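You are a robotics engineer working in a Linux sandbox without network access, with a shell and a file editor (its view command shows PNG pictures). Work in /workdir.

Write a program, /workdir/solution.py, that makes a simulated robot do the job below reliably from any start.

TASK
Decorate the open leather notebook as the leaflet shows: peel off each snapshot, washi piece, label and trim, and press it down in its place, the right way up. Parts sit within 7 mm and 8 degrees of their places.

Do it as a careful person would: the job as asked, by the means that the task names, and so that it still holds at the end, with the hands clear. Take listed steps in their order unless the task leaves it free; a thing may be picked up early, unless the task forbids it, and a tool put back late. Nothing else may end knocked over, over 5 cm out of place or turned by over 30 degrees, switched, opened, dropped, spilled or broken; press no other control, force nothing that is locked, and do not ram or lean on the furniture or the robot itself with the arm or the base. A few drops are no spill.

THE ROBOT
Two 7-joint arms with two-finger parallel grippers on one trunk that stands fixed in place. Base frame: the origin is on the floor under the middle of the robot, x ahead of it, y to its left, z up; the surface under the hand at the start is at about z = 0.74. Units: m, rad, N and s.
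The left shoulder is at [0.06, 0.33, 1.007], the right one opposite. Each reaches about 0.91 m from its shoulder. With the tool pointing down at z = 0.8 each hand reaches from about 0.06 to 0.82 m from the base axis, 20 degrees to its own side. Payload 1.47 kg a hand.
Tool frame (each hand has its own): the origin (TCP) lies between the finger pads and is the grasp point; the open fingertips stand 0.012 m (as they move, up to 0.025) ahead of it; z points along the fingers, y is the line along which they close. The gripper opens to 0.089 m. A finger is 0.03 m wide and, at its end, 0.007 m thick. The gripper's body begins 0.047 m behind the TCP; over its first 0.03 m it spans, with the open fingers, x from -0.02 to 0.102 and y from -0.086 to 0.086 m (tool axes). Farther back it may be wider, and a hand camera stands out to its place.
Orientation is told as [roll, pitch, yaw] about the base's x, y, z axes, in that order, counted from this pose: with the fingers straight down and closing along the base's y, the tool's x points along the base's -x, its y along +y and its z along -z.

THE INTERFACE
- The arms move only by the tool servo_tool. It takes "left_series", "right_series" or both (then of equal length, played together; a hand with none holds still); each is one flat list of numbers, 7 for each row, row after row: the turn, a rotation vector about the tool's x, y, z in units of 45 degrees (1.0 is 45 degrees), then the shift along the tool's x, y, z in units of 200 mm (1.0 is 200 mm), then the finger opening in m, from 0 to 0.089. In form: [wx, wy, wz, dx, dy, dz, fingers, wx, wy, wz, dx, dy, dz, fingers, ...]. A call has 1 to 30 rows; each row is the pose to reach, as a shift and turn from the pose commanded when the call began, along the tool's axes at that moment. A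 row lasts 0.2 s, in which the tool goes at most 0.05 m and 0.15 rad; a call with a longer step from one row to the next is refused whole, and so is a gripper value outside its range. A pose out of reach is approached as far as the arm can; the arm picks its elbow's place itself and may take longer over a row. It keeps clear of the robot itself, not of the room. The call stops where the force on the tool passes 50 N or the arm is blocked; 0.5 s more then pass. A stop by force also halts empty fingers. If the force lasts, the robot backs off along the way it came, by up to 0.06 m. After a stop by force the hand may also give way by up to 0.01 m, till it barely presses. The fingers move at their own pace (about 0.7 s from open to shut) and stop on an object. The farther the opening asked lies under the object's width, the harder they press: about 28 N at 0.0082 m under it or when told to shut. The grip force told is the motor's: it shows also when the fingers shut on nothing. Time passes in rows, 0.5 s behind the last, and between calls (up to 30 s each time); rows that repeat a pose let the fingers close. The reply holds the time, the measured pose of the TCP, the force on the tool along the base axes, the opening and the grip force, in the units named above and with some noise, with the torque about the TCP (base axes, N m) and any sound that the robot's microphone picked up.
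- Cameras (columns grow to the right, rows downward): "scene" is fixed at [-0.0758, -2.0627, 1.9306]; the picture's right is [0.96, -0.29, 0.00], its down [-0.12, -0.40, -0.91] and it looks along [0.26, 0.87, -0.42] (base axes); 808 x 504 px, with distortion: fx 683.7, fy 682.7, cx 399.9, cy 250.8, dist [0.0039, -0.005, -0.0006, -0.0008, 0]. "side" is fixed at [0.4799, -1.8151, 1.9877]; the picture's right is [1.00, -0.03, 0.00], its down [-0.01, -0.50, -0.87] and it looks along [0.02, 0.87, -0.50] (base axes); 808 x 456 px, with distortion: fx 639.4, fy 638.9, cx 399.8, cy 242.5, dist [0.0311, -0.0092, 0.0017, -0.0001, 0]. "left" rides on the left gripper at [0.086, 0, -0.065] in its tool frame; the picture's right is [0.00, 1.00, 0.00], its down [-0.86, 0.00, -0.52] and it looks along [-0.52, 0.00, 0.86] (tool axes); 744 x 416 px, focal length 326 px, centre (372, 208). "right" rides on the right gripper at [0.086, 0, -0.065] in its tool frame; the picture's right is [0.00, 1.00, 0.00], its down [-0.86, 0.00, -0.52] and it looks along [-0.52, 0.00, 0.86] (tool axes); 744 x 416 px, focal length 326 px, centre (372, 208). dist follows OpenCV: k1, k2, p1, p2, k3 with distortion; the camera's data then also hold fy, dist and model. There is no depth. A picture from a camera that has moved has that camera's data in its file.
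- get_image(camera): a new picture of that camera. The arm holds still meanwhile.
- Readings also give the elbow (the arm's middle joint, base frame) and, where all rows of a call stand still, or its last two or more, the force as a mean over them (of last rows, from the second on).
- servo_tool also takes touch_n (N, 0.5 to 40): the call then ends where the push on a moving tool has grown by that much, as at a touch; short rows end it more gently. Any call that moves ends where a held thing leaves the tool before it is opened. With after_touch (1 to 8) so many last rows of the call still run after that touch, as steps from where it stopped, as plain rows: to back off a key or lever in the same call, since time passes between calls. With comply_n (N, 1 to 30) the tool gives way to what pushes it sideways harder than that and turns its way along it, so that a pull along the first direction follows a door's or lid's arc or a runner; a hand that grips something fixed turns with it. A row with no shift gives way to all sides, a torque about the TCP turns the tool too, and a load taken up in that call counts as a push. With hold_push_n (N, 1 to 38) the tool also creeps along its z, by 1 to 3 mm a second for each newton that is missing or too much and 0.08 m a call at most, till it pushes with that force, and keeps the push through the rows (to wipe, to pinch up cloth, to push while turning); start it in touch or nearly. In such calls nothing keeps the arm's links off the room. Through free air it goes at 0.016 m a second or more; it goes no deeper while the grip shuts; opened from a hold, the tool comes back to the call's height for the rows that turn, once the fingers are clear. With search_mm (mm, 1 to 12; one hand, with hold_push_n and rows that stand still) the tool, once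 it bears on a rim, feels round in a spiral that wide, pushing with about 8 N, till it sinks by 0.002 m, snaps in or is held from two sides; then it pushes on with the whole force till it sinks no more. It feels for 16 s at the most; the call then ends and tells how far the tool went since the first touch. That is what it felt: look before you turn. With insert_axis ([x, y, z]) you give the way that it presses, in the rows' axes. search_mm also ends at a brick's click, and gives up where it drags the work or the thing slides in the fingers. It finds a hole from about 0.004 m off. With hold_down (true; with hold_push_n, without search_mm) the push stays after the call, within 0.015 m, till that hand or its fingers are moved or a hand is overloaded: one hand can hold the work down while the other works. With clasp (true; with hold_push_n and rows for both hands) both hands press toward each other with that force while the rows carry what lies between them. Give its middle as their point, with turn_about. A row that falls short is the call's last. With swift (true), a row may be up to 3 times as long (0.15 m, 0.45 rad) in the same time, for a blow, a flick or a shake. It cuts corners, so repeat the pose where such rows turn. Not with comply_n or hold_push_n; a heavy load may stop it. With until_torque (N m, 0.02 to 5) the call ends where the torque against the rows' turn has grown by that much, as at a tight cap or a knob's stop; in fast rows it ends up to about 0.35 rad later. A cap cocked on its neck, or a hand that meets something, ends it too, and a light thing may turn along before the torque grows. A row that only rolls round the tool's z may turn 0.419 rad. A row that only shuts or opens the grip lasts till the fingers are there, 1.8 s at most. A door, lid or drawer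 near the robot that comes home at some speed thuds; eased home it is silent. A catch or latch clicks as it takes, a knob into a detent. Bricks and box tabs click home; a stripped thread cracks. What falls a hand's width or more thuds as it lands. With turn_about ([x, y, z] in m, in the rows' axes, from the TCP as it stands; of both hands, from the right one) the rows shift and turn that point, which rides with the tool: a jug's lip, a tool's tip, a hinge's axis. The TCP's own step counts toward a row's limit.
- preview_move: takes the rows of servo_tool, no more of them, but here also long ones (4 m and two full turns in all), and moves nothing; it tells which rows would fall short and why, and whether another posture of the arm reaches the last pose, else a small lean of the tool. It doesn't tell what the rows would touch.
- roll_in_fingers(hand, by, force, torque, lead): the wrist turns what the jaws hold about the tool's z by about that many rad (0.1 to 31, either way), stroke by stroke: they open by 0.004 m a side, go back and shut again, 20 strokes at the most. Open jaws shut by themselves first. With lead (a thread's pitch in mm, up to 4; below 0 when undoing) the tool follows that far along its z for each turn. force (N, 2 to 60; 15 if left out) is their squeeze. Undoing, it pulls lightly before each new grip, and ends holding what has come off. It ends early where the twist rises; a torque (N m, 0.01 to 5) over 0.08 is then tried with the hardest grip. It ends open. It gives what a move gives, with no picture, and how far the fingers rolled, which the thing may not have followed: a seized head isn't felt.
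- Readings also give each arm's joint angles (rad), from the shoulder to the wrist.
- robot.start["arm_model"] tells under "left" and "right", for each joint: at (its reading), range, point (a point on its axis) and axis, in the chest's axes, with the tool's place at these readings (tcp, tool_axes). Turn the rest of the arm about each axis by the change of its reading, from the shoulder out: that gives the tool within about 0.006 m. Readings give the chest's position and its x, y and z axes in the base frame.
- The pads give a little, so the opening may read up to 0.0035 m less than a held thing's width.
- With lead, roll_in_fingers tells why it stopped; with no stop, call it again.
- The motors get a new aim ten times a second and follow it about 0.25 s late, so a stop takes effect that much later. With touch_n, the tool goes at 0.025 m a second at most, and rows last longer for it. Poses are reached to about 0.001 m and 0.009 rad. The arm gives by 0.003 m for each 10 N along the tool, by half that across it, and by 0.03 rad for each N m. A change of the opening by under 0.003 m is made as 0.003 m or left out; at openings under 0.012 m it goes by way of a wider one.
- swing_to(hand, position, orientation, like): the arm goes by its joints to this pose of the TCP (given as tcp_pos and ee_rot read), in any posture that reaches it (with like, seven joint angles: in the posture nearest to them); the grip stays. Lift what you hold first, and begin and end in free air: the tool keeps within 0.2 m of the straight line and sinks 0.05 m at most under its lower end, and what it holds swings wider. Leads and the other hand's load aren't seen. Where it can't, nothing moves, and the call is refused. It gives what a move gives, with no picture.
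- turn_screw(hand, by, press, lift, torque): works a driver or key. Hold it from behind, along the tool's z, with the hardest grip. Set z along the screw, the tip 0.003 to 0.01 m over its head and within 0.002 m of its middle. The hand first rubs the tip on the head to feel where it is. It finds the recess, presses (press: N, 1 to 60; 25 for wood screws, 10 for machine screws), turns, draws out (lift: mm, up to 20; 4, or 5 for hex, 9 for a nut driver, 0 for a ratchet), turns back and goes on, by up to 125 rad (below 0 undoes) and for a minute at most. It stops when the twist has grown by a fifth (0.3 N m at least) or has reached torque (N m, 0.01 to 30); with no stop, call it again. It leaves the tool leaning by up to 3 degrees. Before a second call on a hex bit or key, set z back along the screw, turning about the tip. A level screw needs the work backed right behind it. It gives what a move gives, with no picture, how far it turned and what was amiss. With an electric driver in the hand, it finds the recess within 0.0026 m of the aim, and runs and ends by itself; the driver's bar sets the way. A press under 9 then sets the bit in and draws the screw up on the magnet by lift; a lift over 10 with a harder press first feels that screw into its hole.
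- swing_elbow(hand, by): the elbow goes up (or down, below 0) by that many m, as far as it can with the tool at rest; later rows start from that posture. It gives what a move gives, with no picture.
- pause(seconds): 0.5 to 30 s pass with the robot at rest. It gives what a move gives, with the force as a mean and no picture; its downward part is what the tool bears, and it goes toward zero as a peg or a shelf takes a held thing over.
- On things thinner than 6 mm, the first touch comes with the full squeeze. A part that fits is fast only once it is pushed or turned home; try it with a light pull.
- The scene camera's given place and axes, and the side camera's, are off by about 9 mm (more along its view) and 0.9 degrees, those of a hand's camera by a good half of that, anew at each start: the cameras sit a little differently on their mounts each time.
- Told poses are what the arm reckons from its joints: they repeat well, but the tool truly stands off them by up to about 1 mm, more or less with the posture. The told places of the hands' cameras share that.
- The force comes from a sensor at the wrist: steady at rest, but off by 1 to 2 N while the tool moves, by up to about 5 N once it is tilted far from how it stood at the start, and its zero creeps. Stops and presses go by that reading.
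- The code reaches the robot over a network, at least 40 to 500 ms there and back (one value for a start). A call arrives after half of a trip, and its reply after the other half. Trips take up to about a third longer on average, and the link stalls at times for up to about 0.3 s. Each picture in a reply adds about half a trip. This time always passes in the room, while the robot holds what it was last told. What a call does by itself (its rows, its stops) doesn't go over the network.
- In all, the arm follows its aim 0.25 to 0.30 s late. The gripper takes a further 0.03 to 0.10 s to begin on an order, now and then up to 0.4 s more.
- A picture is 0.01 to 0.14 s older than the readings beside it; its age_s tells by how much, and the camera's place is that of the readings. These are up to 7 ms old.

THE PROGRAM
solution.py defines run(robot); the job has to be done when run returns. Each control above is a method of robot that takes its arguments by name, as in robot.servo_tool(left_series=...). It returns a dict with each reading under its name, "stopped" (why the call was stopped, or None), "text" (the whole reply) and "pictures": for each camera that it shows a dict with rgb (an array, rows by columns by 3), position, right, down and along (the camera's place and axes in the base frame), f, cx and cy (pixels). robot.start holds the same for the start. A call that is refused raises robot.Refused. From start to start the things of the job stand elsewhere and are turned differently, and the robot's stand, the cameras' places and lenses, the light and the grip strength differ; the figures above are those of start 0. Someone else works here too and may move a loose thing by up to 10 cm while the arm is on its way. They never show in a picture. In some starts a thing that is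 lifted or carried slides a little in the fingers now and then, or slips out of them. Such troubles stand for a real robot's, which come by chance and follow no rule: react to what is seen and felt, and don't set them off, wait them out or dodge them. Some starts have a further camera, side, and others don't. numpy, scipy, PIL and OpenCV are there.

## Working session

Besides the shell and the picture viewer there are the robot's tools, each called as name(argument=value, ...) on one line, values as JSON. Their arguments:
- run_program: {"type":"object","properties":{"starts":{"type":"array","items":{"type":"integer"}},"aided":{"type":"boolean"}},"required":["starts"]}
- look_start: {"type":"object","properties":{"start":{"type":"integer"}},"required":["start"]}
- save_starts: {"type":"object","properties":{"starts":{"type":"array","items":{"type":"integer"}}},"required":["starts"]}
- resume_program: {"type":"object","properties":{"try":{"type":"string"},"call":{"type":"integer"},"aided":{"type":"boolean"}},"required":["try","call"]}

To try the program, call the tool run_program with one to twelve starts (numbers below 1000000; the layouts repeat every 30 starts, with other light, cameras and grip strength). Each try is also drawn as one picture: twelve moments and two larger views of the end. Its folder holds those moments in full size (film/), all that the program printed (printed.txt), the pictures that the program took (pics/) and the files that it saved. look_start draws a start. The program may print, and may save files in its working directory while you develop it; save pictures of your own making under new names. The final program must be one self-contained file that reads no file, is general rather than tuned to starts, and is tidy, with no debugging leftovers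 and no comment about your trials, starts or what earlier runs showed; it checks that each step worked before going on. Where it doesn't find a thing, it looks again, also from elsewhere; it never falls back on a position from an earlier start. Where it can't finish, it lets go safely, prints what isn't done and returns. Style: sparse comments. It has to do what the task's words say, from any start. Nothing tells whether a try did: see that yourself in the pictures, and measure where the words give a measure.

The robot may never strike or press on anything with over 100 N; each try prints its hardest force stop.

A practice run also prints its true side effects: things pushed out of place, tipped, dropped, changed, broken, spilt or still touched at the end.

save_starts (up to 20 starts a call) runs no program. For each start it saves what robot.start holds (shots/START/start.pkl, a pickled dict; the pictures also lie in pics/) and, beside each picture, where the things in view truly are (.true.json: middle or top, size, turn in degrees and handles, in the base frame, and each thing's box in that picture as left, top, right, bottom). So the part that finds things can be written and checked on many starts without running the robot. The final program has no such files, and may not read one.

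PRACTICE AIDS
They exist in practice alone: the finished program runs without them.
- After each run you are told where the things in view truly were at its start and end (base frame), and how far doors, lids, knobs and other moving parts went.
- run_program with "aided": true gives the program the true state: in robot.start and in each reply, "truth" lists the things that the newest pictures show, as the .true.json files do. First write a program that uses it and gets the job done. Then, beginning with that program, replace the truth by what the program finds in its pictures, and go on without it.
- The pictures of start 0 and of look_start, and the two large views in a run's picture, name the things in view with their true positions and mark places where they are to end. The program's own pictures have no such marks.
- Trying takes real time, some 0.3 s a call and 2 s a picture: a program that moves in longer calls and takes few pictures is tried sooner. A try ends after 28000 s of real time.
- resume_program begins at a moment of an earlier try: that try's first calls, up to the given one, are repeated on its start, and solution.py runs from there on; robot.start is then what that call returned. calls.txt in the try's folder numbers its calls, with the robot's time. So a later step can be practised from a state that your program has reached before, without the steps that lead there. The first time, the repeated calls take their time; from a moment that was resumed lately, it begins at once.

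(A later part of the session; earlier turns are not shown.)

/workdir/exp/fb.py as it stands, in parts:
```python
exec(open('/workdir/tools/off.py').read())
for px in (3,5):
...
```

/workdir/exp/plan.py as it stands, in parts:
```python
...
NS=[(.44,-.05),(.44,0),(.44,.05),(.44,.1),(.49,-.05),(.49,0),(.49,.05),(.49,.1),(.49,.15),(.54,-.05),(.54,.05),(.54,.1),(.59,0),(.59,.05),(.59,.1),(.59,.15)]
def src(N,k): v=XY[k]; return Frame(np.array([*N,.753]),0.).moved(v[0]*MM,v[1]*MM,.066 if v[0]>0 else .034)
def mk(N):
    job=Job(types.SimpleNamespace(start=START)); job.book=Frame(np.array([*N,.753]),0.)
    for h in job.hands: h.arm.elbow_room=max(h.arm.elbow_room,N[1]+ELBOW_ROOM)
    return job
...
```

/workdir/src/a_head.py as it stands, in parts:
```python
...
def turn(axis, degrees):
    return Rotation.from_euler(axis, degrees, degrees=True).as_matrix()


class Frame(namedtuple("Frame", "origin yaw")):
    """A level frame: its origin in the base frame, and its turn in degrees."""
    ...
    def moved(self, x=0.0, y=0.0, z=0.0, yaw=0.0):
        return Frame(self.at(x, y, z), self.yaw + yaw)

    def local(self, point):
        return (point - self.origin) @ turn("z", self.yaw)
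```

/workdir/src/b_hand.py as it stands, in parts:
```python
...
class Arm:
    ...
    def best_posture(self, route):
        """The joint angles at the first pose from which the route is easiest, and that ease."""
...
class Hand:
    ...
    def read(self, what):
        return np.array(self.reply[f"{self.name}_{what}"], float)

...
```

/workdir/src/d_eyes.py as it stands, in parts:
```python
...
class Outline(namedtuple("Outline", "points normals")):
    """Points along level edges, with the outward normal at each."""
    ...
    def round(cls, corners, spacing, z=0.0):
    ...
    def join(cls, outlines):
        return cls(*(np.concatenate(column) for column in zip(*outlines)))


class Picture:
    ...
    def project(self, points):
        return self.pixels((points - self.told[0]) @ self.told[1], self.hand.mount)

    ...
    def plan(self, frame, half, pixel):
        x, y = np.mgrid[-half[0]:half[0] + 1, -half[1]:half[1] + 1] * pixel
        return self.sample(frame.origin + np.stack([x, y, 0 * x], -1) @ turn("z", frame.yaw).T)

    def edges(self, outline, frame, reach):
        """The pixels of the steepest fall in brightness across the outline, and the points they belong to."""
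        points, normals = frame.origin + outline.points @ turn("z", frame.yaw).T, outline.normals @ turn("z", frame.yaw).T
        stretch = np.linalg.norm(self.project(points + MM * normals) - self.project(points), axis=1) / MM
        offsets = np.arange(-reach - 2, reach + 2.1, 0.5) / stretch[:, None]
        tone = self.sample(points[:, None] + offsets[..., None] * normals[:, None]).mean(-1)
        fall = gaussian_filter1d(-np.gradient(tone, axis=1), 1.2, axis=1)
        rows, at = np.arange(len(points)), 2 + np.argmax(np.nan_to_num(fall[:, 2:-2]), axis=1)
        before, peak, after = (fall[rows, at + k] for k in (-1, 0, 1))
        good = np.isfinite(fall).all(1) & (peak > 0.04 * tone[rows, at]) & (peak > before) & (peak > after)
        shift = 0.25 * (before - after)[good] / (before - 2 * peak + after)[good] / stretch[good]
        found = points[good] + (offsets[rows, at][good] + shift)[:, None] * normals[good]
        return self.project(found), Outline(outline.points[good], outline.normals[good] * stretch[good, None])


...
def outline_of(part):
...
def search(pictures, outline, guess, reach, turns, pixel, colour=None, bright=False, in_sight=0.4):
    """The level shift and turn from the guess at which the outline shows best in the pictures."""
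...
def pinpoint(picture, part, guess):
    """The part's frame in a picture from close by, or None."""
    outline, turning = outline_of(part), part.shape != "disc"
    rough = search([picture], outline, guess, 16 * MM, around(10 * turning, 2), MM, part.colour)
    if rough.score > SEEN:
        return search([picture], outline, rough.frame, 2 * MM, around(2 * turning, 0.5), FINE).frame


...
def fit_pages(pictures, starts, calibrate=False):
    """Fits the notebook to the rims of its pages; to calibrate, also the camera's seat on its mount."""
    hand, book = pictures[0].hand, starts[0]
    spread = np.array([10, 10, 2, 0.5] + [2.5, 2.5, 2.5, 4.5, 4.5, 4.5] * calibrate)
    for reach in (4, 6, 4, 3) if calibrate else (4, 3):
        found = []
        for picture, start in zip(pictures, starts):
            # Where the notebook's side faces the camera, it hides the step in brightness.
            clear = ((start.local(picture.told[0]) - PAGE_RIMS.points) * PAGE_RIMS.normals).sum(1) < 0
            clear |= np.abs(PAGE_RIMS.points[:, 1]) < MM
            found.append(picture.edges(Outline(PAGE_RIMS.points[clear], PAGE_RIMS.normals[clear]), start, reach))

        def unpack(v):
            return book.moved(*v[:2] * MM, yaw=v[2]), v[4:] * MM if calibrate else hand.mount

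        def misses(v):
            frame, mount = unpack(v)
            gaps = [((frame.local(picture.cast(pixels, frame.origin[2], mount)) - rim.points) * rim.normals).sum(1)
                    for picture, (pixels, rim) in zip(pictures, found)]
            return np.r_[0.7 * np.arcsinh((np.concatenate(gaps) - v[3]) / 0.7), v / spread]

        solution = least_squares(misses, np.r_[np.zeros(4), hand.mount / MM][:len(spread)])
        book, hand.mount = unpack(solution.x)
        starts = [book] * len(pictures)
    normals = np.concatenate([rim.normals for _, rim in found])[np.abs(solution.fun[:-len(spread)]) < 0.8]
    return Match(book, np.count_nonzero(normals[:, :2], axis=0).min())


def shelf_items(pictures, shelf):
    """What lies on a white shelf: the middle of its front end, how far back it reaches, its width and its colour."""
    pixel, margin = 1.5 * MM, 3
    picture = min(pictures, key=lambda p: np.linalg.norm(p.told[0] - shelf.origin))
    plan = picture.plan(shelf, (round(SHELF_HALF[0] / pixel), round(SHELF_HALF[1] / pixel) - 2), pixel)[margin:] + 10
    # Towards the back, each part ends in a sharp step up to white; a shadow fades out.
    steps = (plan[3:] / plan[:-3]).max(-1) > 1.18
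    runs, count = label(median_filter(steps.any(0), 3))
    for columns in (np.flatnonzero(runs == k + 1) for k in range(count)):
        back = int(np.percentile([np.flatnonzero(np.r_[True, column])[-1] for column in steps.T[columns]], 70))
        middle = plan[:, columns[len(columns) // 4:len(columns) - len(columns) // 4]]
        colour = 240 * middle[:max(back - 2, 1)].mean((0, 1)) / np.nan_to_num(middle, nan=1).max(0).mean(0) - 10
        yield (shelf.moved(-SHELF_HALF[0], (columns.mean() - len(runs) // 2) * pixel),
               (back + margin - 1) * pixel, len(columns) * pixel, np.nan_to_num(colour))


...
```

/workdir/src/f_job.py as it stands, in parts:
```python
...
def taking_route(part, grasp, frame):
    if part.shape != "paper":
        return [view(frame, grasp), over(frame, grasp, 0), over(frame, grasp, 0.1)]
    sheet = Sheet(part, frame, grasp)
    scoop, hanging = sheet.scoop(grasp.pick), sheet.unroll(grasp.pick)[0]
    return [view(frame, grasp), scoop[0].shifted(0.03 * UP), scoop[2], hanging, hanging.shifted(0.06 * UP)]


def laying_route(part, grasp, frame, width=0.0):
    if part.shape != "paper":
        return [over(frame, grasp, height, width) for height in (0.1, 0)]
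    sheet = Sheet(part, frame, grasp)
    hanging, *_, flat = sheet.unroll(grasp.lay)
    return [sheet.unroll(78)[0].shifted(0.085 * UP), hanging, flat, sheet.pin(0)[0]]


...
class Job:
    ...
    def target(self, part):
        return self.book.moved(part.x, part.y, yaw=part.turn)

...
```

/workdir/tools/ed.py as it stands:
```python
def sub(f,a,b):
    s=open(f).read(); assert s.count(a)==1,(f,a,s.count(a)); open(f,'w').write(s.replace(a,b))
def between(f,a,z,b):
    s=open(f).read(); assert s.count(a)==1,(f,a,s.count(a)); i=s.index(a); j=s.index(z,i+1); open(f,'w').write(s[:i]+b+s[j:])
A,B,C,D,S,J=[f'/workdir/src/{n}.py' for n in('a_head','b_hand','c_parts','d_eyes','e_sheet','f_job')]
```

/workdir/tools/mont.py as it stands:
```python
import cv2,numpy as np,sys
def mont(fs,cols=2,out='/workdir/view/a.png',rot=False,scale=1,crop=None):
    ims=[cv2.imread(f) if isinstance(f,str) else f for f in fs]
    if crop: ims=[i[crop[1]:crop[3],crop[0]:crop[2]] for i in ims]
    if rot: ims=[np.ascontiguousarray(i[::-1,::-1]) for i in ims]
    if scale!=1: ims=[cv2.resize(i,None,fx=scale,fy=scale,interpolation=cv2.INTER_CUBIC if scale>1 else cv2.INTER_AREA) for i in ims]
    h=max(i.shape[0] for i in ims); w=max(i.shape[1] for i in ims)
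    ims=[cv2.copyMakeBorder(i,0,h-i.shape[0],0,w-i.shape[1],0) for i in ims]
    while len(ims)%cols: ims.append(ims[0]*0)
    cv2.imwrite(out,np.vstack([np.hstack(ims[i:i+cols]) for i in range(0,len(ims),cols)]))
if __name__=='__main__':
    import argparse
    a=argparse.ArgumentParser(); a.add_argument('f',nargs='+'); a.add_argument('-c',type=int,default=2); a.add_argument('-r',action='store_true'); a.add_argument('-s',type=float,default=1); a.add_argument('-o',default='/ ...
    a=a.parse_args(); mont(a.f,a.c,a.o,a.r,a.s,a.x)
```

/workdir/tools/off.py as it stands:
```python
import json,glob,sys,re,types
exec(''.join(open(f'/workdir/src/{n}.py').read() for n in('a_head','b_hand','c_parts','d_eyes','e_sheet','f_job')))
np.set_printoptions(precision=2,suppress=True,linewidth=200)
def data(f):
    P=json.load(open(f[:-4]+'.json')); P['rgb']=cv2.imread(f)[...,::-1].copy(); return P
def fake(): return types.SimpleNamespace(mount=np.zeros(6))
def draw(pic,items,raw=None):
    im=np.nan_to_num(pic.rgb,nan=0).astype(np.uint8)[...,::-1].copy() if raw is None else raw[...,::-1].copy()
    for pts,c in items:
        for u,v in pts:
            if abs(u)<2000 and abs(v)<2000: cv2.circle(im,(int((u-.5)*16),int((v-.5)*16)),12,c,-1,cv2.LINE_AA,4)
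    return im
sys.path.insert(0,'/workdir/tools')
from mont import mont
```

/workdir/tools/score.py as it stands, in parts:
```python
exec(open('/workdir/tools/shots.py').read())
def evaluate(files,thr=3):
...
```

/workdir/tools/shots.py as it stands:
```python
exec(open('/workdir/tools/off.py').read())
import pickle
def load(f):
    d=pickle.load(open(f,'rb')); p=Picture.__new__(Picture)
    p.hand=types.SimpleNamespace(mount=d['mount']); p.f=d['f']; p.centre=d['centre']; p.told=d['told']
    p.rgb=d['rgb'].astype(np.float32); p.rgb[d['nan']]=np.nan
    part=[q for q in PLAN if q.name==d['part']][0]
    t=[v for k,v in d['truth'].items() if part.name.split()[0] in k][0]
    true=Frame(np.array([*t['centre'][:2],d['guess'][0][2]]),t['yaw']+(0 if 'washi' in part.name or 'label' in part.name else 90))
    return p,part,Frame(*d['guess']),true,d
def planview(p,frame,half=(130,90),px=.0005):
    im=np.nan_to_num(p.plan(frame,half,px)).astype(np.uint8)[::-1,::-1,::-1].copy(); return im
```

View /tmp/m.png

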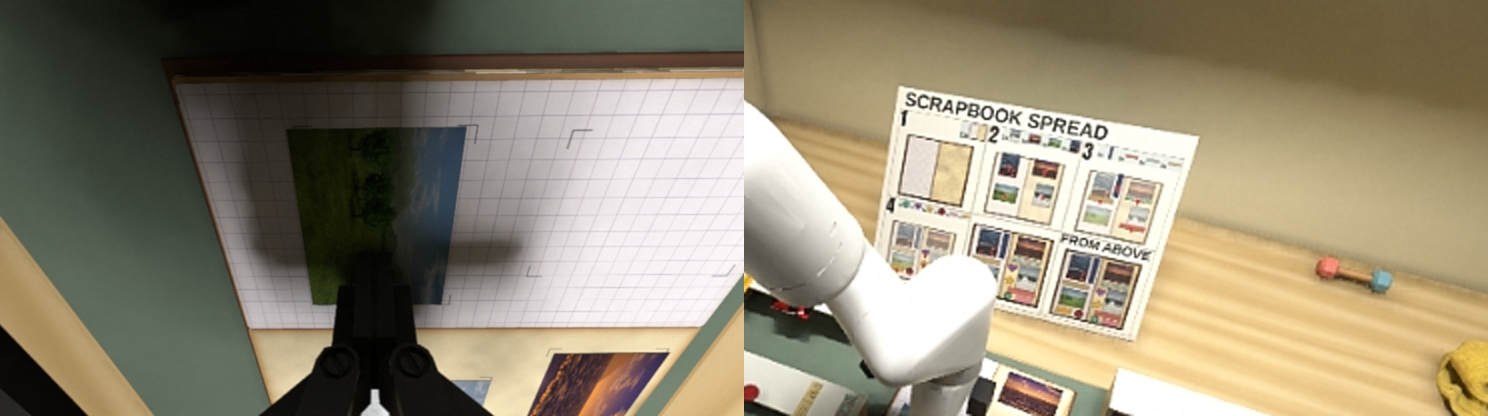

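```bash
cd /workdir && for d in runs/06[12789]*; do echo $d $(ls -l --time-style=+%H:%M $d/pics | awk 'NR>1{print $6}' | sort | sed -n '1p;$p' | tr '\n' ' ') $(stat -c %y $d/printed.txt | cut -c12-16) $(tail -1 $d/calls.txt); done; nproc; uptime
```

```text
runs/061_start47 00:00 00:00 07:43 489 807.6 s swing_to
runs/062_start33 00:00 00:00 09:11 563 1028.4 s swing_to
runs/062_start34 00:00 00:00 09:12 656 1197.8 s swing_to
runs/062_start46 00:00 00:00 09:10 585 947.8 s swing_to
runs/062_start81 00:00 00:00 09:15 580 1107.5 s swing_to
runs/067_start34 00:00 00:00 15:12 732 1529.6 s swing_to
runs/067_start81 00:00 00:00 15:01 523 1029.2 s swing_to
runs/068_start34 00:00 00:00 16:33 166 346.1 s get_image
2
 16:35:09 up 14:53,  0 users,  load average: 0.09, 0.03, 0.01
```

```bash
cd /workdir && cat > exp/plan4.py <<'E'
exec(open('/workdir/exp/plan.py').read().split("if __name__")[0])
for N in NS:
    job=mk(N); out=[]
    for p in (PLAN[0],PLAN[3]):
        s=src(N,p.name.split()[0]); T=job.target(p)
        for d,l in DIPS:
            best=[]
            for h in job.hands:
                for side in(1,-1):
                    g=Grasp(h,180+90*side,side,d,l)
                    e=h.arm.best_posture(taking_route(p,g,s))[1]
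                    if e>-.25: e=min(e,h.arm.best_posture(laying_route(p,g,T))[1])
                    best.append((e,h.name[0]+str(g.yaw)))
            e,n=max(best); out.append('%s %.1f'%(n,e) if e>-.5 else '--')
        out.append('|')
    print(N,*['%-9s'%o for o in out],flush=True)
E
python3 exp/plan4.py
```

```text
(0.44, -0.05) r270 -0.1 r270 0.1  r90 0.2   r270 0.4  |         r270 0.4  l270 0.5  l270 0.8  l270 1.0  |        
(0.44, 0) r270 -0.1 r270 0.2  r270 0.2  r270 0.4  |         l90 0.3   l90 0.5   l270 0.7  l270 1.0  |        
(0.44, 0.05) l90 0.4   l90 0.4   l90 0.4   r270 0.5  |         l270 -0.1 l270 0.1  l270 0.2  l90 0.4   |        
(0.44, 0.1) l90 0.8   l90 0.8   l90 0.8   l90 0.8   |         l270 0.0  l90 0.2   l90 0.3   l90 0.5   |        
(0.49, -0.05) r90 0.2   r90 0.0   r270 0.2  r270 0.5  |         l270 0.8  l90 0.9   l90 1.0   l90 1.0   |        
(0.49, 0) r90 0.2   --        r90 0.2   r270 0.5  |         l90 0.2   --        l90 0.2   l90 0.5   |        
(0.49, 0.05) r270 0.1  r270 -0.1 r90 0.3   r270 0.6  |         l90 0.2   l270 0.1  l270 0.2  l90 0.5   |        
(0.49, 0.1) l90 0.6   l90 0.5   l90 0.6   r270 0.7  |         l270 0.1  --        l270 0.3  l90 0.7   |        
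(0.49, 0.15) l90 0.6   l90 0.6   l90 0.8   l90 0.8   |         l90 0.4   l90 0.4   l90 0.7   l90 0.8   |        
(0.54, -0.05) --        r90 0.1   r270 0.4  r270 0.7  |         l270 0.9  l270 1.0  l90 1.0   l90 1.0   |        
(0.54, 0.05) --        --        r270 0.5  r270 0.8  |         --        l90 0.1   l90 0.4   l90 0.7   |        
(0.54, 0.1) --        --        r270 0.6  r90 0.9   |         --        --        l270 0.5  l90 0.8   |        
(0.59, 0) r270 0.3  r90 0.3   r90 0.6   r90 1.0   |         l90 0.3   l270 0.3  l270 0.7  l270 0.9  |        
(0.59, 0.05) r90 0.4   r90 0.5   r270 0.7  r90 1.0   |         l270 0.3  l90 0.3   l90 0.6   l270 1.0  |        
(0.59, 0.1) r90 0.6   r90 0.6   r90 0.8   r90 1.0   |         l270 0.4  l270 0.4  l90 0.7   l270 1.0  |        
(0.59, 0.15) r90 0.8   r90 0.6   r90 0.9   r90 1.0   |         l90 0.5   l270 0.6  l90 0.8   l90 0.9   |        
```

```bash
cd /workdir && cat exp/steep.py; ls -l --time-style=full-iso runs/067_start34 runs/067_start81 runs/066_start9 | grep -v shot0[0-9][2-9] | cut -c30-120 | head -40; cat runs/064_start1/printed.txt | cut -c1-160 | head -40
```

```text
def run(robot):
    spy=Spy(robot); job=Job(spy); L,R=job.hands
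    R.park(); L.get_ready(); spy.get_image(camera='left'); spy.get_image(camera='scene')
    job.book=_book()
    for h,name in [(L,'teal'),(L,'beige'),(L,'meadow'),(L,'lake'),(L,'yellow'),(R,'sunset'),(R,'snow'),(R,'pink'),(R,'red'),(R,'blue')]:
        job.make_room(h); h.get_ready()
        part=[p for p in PLAN if name in p.name][0]; side=1 if part.turn else -h.sign
        s=_part(part); out=[]
        for dip,e in [(60,-2),(60,1.5),(68,-2),(68,1.5),(68,2.5)]:
            g=Grasp(h,180*h.sign+90*side,side,dip,dip)
            start,*scoop=Sheet(part,s.moved(-e*MM),g).scoop(dip)
            h.move(start.shifted(.02*UP)); h.move(start,step=.015,within=1.5*MM); f0=h.read('force')
            h.play(*scoop[:-3]); spy.get_image(camera=h.name); t=_true(name); f=h.read('force')-f0
            x=round(s.local(_part(part).origin)[0]*1e3); z=round((t['foot_top_z'][1]-s.origin[2])*1e3)
            out.append('%.1f,%.1f|%d,%d'%(f[0],f[2],x,z))
            h.play(*scoop[:-3][::-1],start,start.shifted(.02*UP))
            if z<10: break
        print(name,*out,h.read('joint angles'))
        h.rise(.95); h.move(view(s,g))


754 1970-01-01 00:00:00.000000000 +0000 calls.txt
096 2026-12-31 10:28:17.406413931 +0000 film
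214 1970-01-01 00:00:00.000000000 +0000 film.png
096 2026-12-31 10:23:58.172827352 +0000 pics
776 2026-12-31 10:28:03.298413336 +0000 printed.txt
316 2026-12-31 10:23:57.171985186 +0000 solution.py



603 1970-01-01 00:00:00.000000000 +0000 calls.txt
096 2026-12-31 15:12:57.675134348 +0000 film
286 1970-01-01 00:00:00.000000000 +0000 film.png
288 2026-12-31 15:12:19.550766333 +0000 pics
715 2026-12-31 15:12:25.906245849 +0000 printed.txt
421 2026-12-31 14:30:29.335026864 +0000 shot001.pkl
423 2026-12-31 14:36:42.454672304 +0000 shot010.pkl
423 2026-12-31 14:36:55.271043142 +0000 shot011.pkl
623 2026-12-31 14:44:35.965818685 +0000 shot020.pkl
620 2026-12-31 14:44:47.584563275 +0000 shot021.pkl
621 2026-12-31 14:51:18.656668022 +0000 shot030.pkl
621 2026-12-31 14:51:45.831652749 +0000 shot031.pkl
967 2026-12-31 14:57:03.669245944 +0000 shot040.pkl
968 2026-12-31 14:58:20.550812854 +0000 shot041.pkl
965 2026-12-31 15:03:41.628150086 +0000 shot050.pkl
965 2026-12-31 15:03:54.123031533 +0000 shot051.pkl
146 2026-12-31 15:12:19.571132741 +0000 shot060.pkl
194 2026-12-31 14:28:49.475022652 +0000 solution.py



726 1970-01-01 00:00:00.000000000 +0000 calls.txt
096 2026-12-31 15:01:56.687106469 +0000 film
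783 1970-01-01 00:00:00.000000000 +0000 film.png
288 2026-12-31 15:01:26.960281544 +0000 pics
468 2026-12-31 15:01:31.697379902 +0000 printed.txt
421 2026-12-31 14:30:39.387390938 +0000 shot001.pkl
423 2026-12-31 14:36:22.967886326 +0000 shot010.pkl
424 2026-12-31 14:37:29.387455562 +0000 shot011.pkl
teal 70 1.5
    0.6,-0.1|0,0 -0.1,-0.6|0,5 0.2,0.1|2,14 0.1,-0.1|5,22 0.6,0.5|8,25 w 0.4 [-0.2 -0.2  0.4  2.9  0.1  0.1  1.8]
beige 70 -1.5
    -0.3,-0.3|9,0 -0.3,-0.1|12,0 0.1,-0.1|16,0 -0.1,0.0|16,0 0.0,0.1|16,0 w 0.0 [-0.1 -0.2  0.2  2.9  0.1  0.1  1.5]
meadow 62 1.5
    0.0,0.4|0,1 -0.1,-0.2|0,4 -0.3,0.1|1,10 -0.6,-0.3|3,14 2.3,0.5|4,17 w 0.4 [ 0.3  0.1 -0.2  2.5 -0.1  0.  -1.4]
lake 62 -1.5
    -0.5,0.0|0,4 -0.1,-0.1|0,8 0.1,-0.1|2,16 0.0,0.1|5,22 -0.3,1.0|8,25 w 0.4 [ 0.4  0.1 -0.5  2.4  0.7  0.1 -2.3]
yellow 62 1.5
    0.4,-0.8|0,0 -0.1,-1.0|0,4 0.4,-0.4|1,9 0.1,-0.7|3,14 -0.1,-0.2|3,15 w 0.4 [ 0.   0.2 -0.2  2.4  0.9  0.2  0.5]
sunset 55 -1.5
    -0.2,0.2|0,4 0.0,0.1|0,6 -0.8,-0.2|2,12 -0.1,-0.3|3,14 -2.2,0.4|4,16 w 0.4 [ 0.4  0.3 -0.   2.2 -1.2  0.3  0. ]
snow 62 1.5
    -0.2,-0.2|0,2 -0.2,0.0|0,6 -0.6,-0.5|2,15 0.0,0.1|16,4 -0.3,0.2|16,4 w 0.0 [ 0.3  0.1 -0.1  2.4 -0.7  0.1 -0.7]
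pink 68 -1.5
    0.2,0.0|1,6 0.1,-0.2|1,9 0.1,0.3|4,14 0.2,0.2|7,19 0.0,-0.1|6,20 w 0.4 [ 0.3  0.1 -0.2  2.4 -0.1  0.2 -1.4]
red 62 2.5
    -0.1,0.3|0,3 -0.3,0.2|0,6 -0.2,-0.1|1,15 -0.1,0.2|5,23 -0.4,0.0|4,26 w 0.8 [ 0.4  0.   0.2  2.6 -1.1  0.3  0.1]
blue 62 -2.5
    0.0,-0.1|0,24 0.0,-0.1|0,12 -0.3,-0.1|1,0 0.0,-0.1|1,0 0.2,-0.2|1,0 w 0.0 [ 0.3 -0.   0.2  2.6 -1.2  0.2  0.1]
```

```bash
cd /workdir && python3 - <<'E'
exec(open('/workdir/tools/shots.py').read())
ims=[]
for f in sorted(glob.glob('runs/06[127]*/shot*.pkl')):
    p,part,g,t,d=load(f)
    if 'teal' in part.name and g.origin[2]>.77:
        r=pinpoint(p,part,g); im=planview(p,t,(130,50))
        e=t.local(r.origin)[:2]*1e3 if r else None
        cv2.putText(im,'%.1f'%e[0] if r else 'none',(2,12),0,.45,(0,0,255)); ims.append(im); print(f,e)
cv2.imwrite('/tmp/m.png',cv2.resize(np.hstack(ims),None,fx=1.3,fy=1.3))
E
```

```text
runs/061_start47/shot017.pkl [ 1.76 -1.29]
runs/062_start33/shot016.pkl [-6.52  0.68]
runs/062_start33/shot017.pkl [-3.   0.5]
runs/062_start33/shot018.pkl [-2.5   0.25]
runs/062_start34/shot018.pkl [-0.44  0.11]
runs/062_start34/shot019.pkl [-0.77  0.39]
runs/062_start34/shot020.pkl [-6.56  0.49]
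runs/062_start46/shot018.pkl [0.5 0. ]
runs/062_start81/shot019.pkl [-1.   0.5]
runs/067_start34/shot021.pkl [8.6  0.03]
runs/067_start34/shot022.pkl [-0.38  1.04]
runs/067_start81/shot020.pkl [1.57 0.44]
```

View /tmp/m.png

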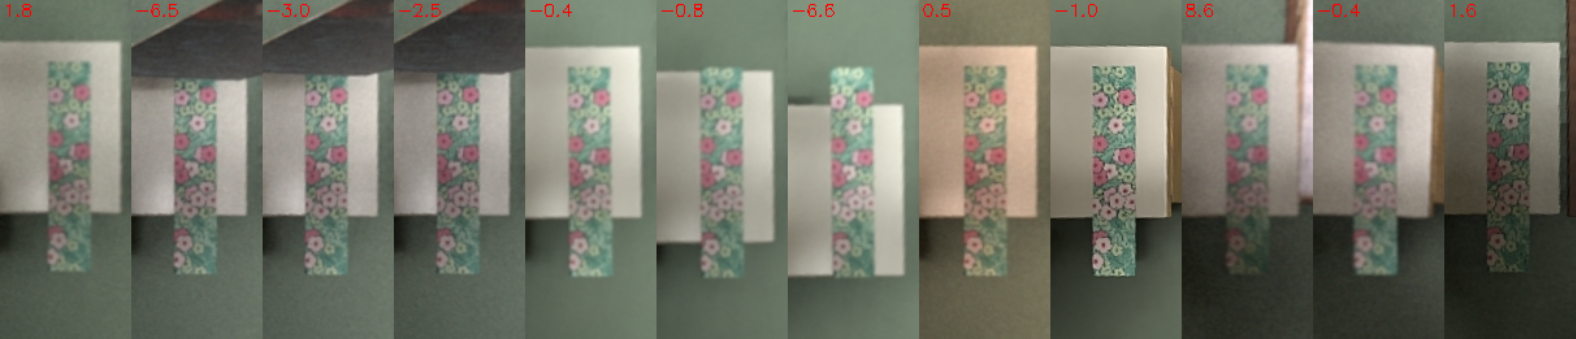

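```bash
cd /workdir && python3 - <<'E'
exec(open('/workdir/tools/shots.py').read())
for f in sorted(glob.glob('runs/06[127]*/shot*.pkl')):
    p,part,g,t,d=load(f)
    if 'teal' in part.name and g.origin[2]>.77:
        r=pinpoint(p,part,g); e=t.local(r.origin)
        base=r.moved(-e[0])
        print(f[5:16],'guess %.1f'%(t.local(g.origin)[0]*1e3),' '.join('%3d'%(100*max(search([p],outline_of(part),base.moved((x+k)*MM),0,[0],MM,part.colour).score for k in(-.7,0,.7))) for x in range(-10,13,2)))
E
```

```text
061_start47 guess 0.3  37  36  38  37  40  41  43  39  39  41  41  38
062_start33 guess -1.5  40  38  42  39  39  40  41  38  40  38  39  35
062_start33 guess 0.0  40  40  41  43  43  42  42  40  41  39  40  37
062_start33 guess 0.0  40  39  41  41  43  41  42  39  40  39  39  37
062_start34 guess -1.9  36  37  37  38  41  41  38  37  38  39  35  33
062_start34 guess -11.3  32  35  33  36  40  41  34  35  33  34  31  32
062_start34 guess -23.6  35  35  36  37  43  41  35  34  33  32  32  31
062_start46 guess -1.0  34  33  34  37  39  41  38  34  34  36  34  32
062_start81 guess -0.5  45  44  45  45  51  51  46  44  46  45  43  39
067_start34 guess 0.1  31  32  33  34  35  38  37  34  35  37  36  31
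067_start34 guess 0.1  40  38  40  39  44  47  43  38  38  42  40  33
067_start81 guess -1.4  38  37  39  38  42  43  46  38  40  43  43  36
```

```bash
cd /workdir && grep -n "get_image" runs/067_start34/calls.txt | awk '$2>1080 && $2<1090 || $2>655 && $2<662|| $2>930 && $2<936'; ls runs/067_start34/pics | grep png | sed -n '28,62p' | tr '\n' ' '; cat runs/067_start34/pics/$(ls runs/067_start34/pics | grep json | sed -n 50p) | head -c 600
```

```text
302:302 659.5 s get_image
432:432 934.0 s get_image
522:522 1087.0 s get_image
132_left.png 141_left.png 153_left.png 161_left.png 173_left.png 176_left.png 181_left.png 185_left.png 193_left.png 210_left.png 211_right.png 214_left.png 215_right.png 221_right.png 233_right.png 238_left.png 255_left.png 256_right.png 259_left.png 260_right.png 267_left.png 284_left.png 285_right.png 288_left.png 289_right.png 295_right.png 301_right.png 321_left.png 322_right.png 327_left.png 328_right.png 335_right.png 346_right.png 349_right.png 354_right.png {"position": [0.3141, -0.1983, 1.2064], "right": [0.002, 1.0, -0.0026], "down": [0.8519, -0.0004, 0.5237], "along": [0.5237, -0.0033, -0.8519], "f": 326.1, "cx": 372.0, "cy": 208.0, "age_s": 0.03}
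```

```bash
cd /workdir && cat > exp/tb.py <<'E'
exec(open('/workdir/tools/off.py').read())
fs=sorted(glob.glob('runs/067_start34/pics/*_*.png')); fs=[f for f in fs if not '/000' in f]
calls=[l.split() for l in open('runs/067_start34/calls.txt') if 'get_image' in l]
print(len(fs),len(calls))
M=dict(left=np.array([-1.3,-0.6,-14.2,0.9,1.3,9.7])*1e-3,right=np.array([-1.4,-2.3,-7.4,8.8,-1.,0.8])*1e-3)
ims=[]
for f,c in zip(fs,calls):
    if c[0] in('302','432','522','665'):
        h=fake(); h.mount=M['left' if 'left' in f else 'right']; D=data(f); p=Picture(h,D,{'302':0,'432':0,'522':.025,'665':.021}[c[0]])
        book=Frame(np.array([{'302':.4372,'432':.4396}.get(c[0],.4435),{'302':.1121,'432':.1164}.get(c[0],.122),.7524]),-2.8)
        clear=((book.local(p.told[0])-PAGE_RIMS.points)*PAGE_RIMS.normals).sum(1)<0
        px,rim=p.edges(Outline(PAGE_RIMS.points[clear],PAGE_RIMS.normals[clear]),book,3)
        print(f,fit_pages([p],[book]))
        ims.append(draw(p,[(p.project(book.origin+PAGE_RIMS.points[::3]@turn('z',book.yaw).T),(255,0,0)),(px,(0,0,255))]))
cv2.imwrite('/tmp/m.png',np.vstack([np.hstack(ims[:2]),np.hstack(ims[2:])]))
E
python3 exp/tb.py
```

```text
137 137
runs/067_start34/pics/349_right.png Match(frame=Frame(origin=array([0.44, 0.11, 0.75]), yaw=np.float64(-2.824389649703762)), score=np.int64(0))
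runs/067_start34/pics/486_right.png Match(frame=Frame(origin=array([0.44, 0.12, 0.75]), yaw=np.float64(-2.4593809719836672)), score=np.int64(0))
runs/067_start34/pics/579_left.png Match(frame=Frame(origin=array([0.44, 0.12, 0.75]), yaw=np.float64(-2.580643692678696)), score=np.int64(14))
runs/067_start34/pics/726_left.png Match(frame=Frame(origin=array([0.44, 0.12, 0.75]), yaw=np.float64(-2.4677011504959294)), score=np.int64(13))
```

View /tmp/m.png

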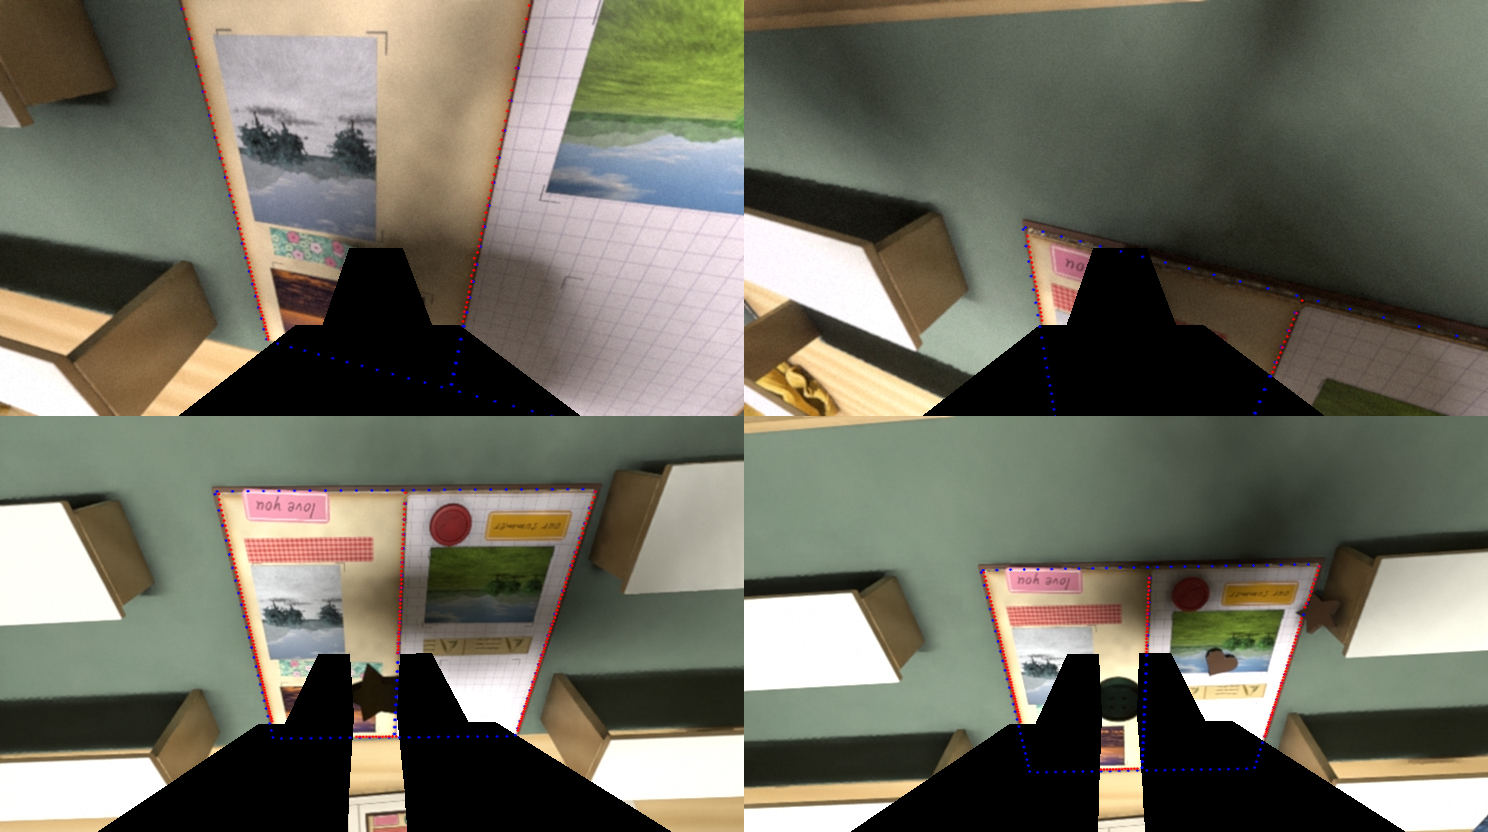

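```bash
cd /workdir && cp -r src old/src_067 && python3 - <<'E'
exec(open('tools/ed.py').read())
sub(D,'''        """The pixels of the steepest fall in brightness across the outline, and the points they belong to."""''',
'''        """The pixels of the steepest fall in brightness across the outline, their points, and how many were in sight."""''')
sub(D,'''        good = np.isfinite(fall).all(1) & (peak''','''        in_sight = np.isfinite(fall).all(1)
        good = in_sight & (peak''')
sub(D,'''outline.normals[good] * stretch[good, None])
''','''outline.normals[good] * stretch[good, None]), in_sight.sum()
''')
sub(D,'''for picture, (pixels, rim) in zip(pictures, found)]''','''for picture, (pixels, rim, _) in zip(pictures, found)]''')
between(D,'''    normals = np.concatenate([rim.normals for _, rim in found])''','''

def shelf_items''','''    fitting = np.abs(solution.fun[:-len(spread)]) < 0.8
    return Match(book, fitting.sum() / max(40, sum(in_sight for _, _, in_sight in found)))
''')
E
cat > exp/tb2.py <<'E'
exec(open('/workdir/tools/shots.py').read())
rng=np.random.default_rng(0); T=[];F=[]
for f in sorted(glob.glob('runs/06[127]*/shot*.pkl')):
    p,part,g,t,d=load(f)
    if g.origin[2]>.77: continue
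    b=[v for k,v in d['truth'].items() if 'notebook' in k][0]; book=Frame(np.array([*b['centre'][:2],d['book'][0][2]]),b['yaw']+90)
    m=fit_pages([p],[book]); T.append((m.score,np.linalg.norm(book.local(m.frame.origin))*1e3,d['kind']=='flat'))
    if m.score<.6: print(f,d['kind'],part.name,round(m.score,2))
    r,a=rng.uniform(.02,.1),rng.uniform(0,6.3); m=fit_pages([p],[book.moved(r*np.cos(a),r*np.sin(a),yaw=rng.uniform(-5,5))]); F.append(m.score)
T=np.array(T); print(len(T),np.percentile(T[:,0],[0,1,5,25,50]),np.percentile(T[:,1],[50,95,100]),np.percentile(F,[50,90,95,99,100]))
E
python3 exp/tb2.py
```

```text
runs/067_start34/shot029.pkl flat beige washi 0.52
runs/067_start34/shot042.pkl flat pink label 0.59
261 [0.52 0.63 0.74 0.9  0.97] [1.19 2.25 2.78] [0.06 0.27 0.45 0.71 0.81]
```

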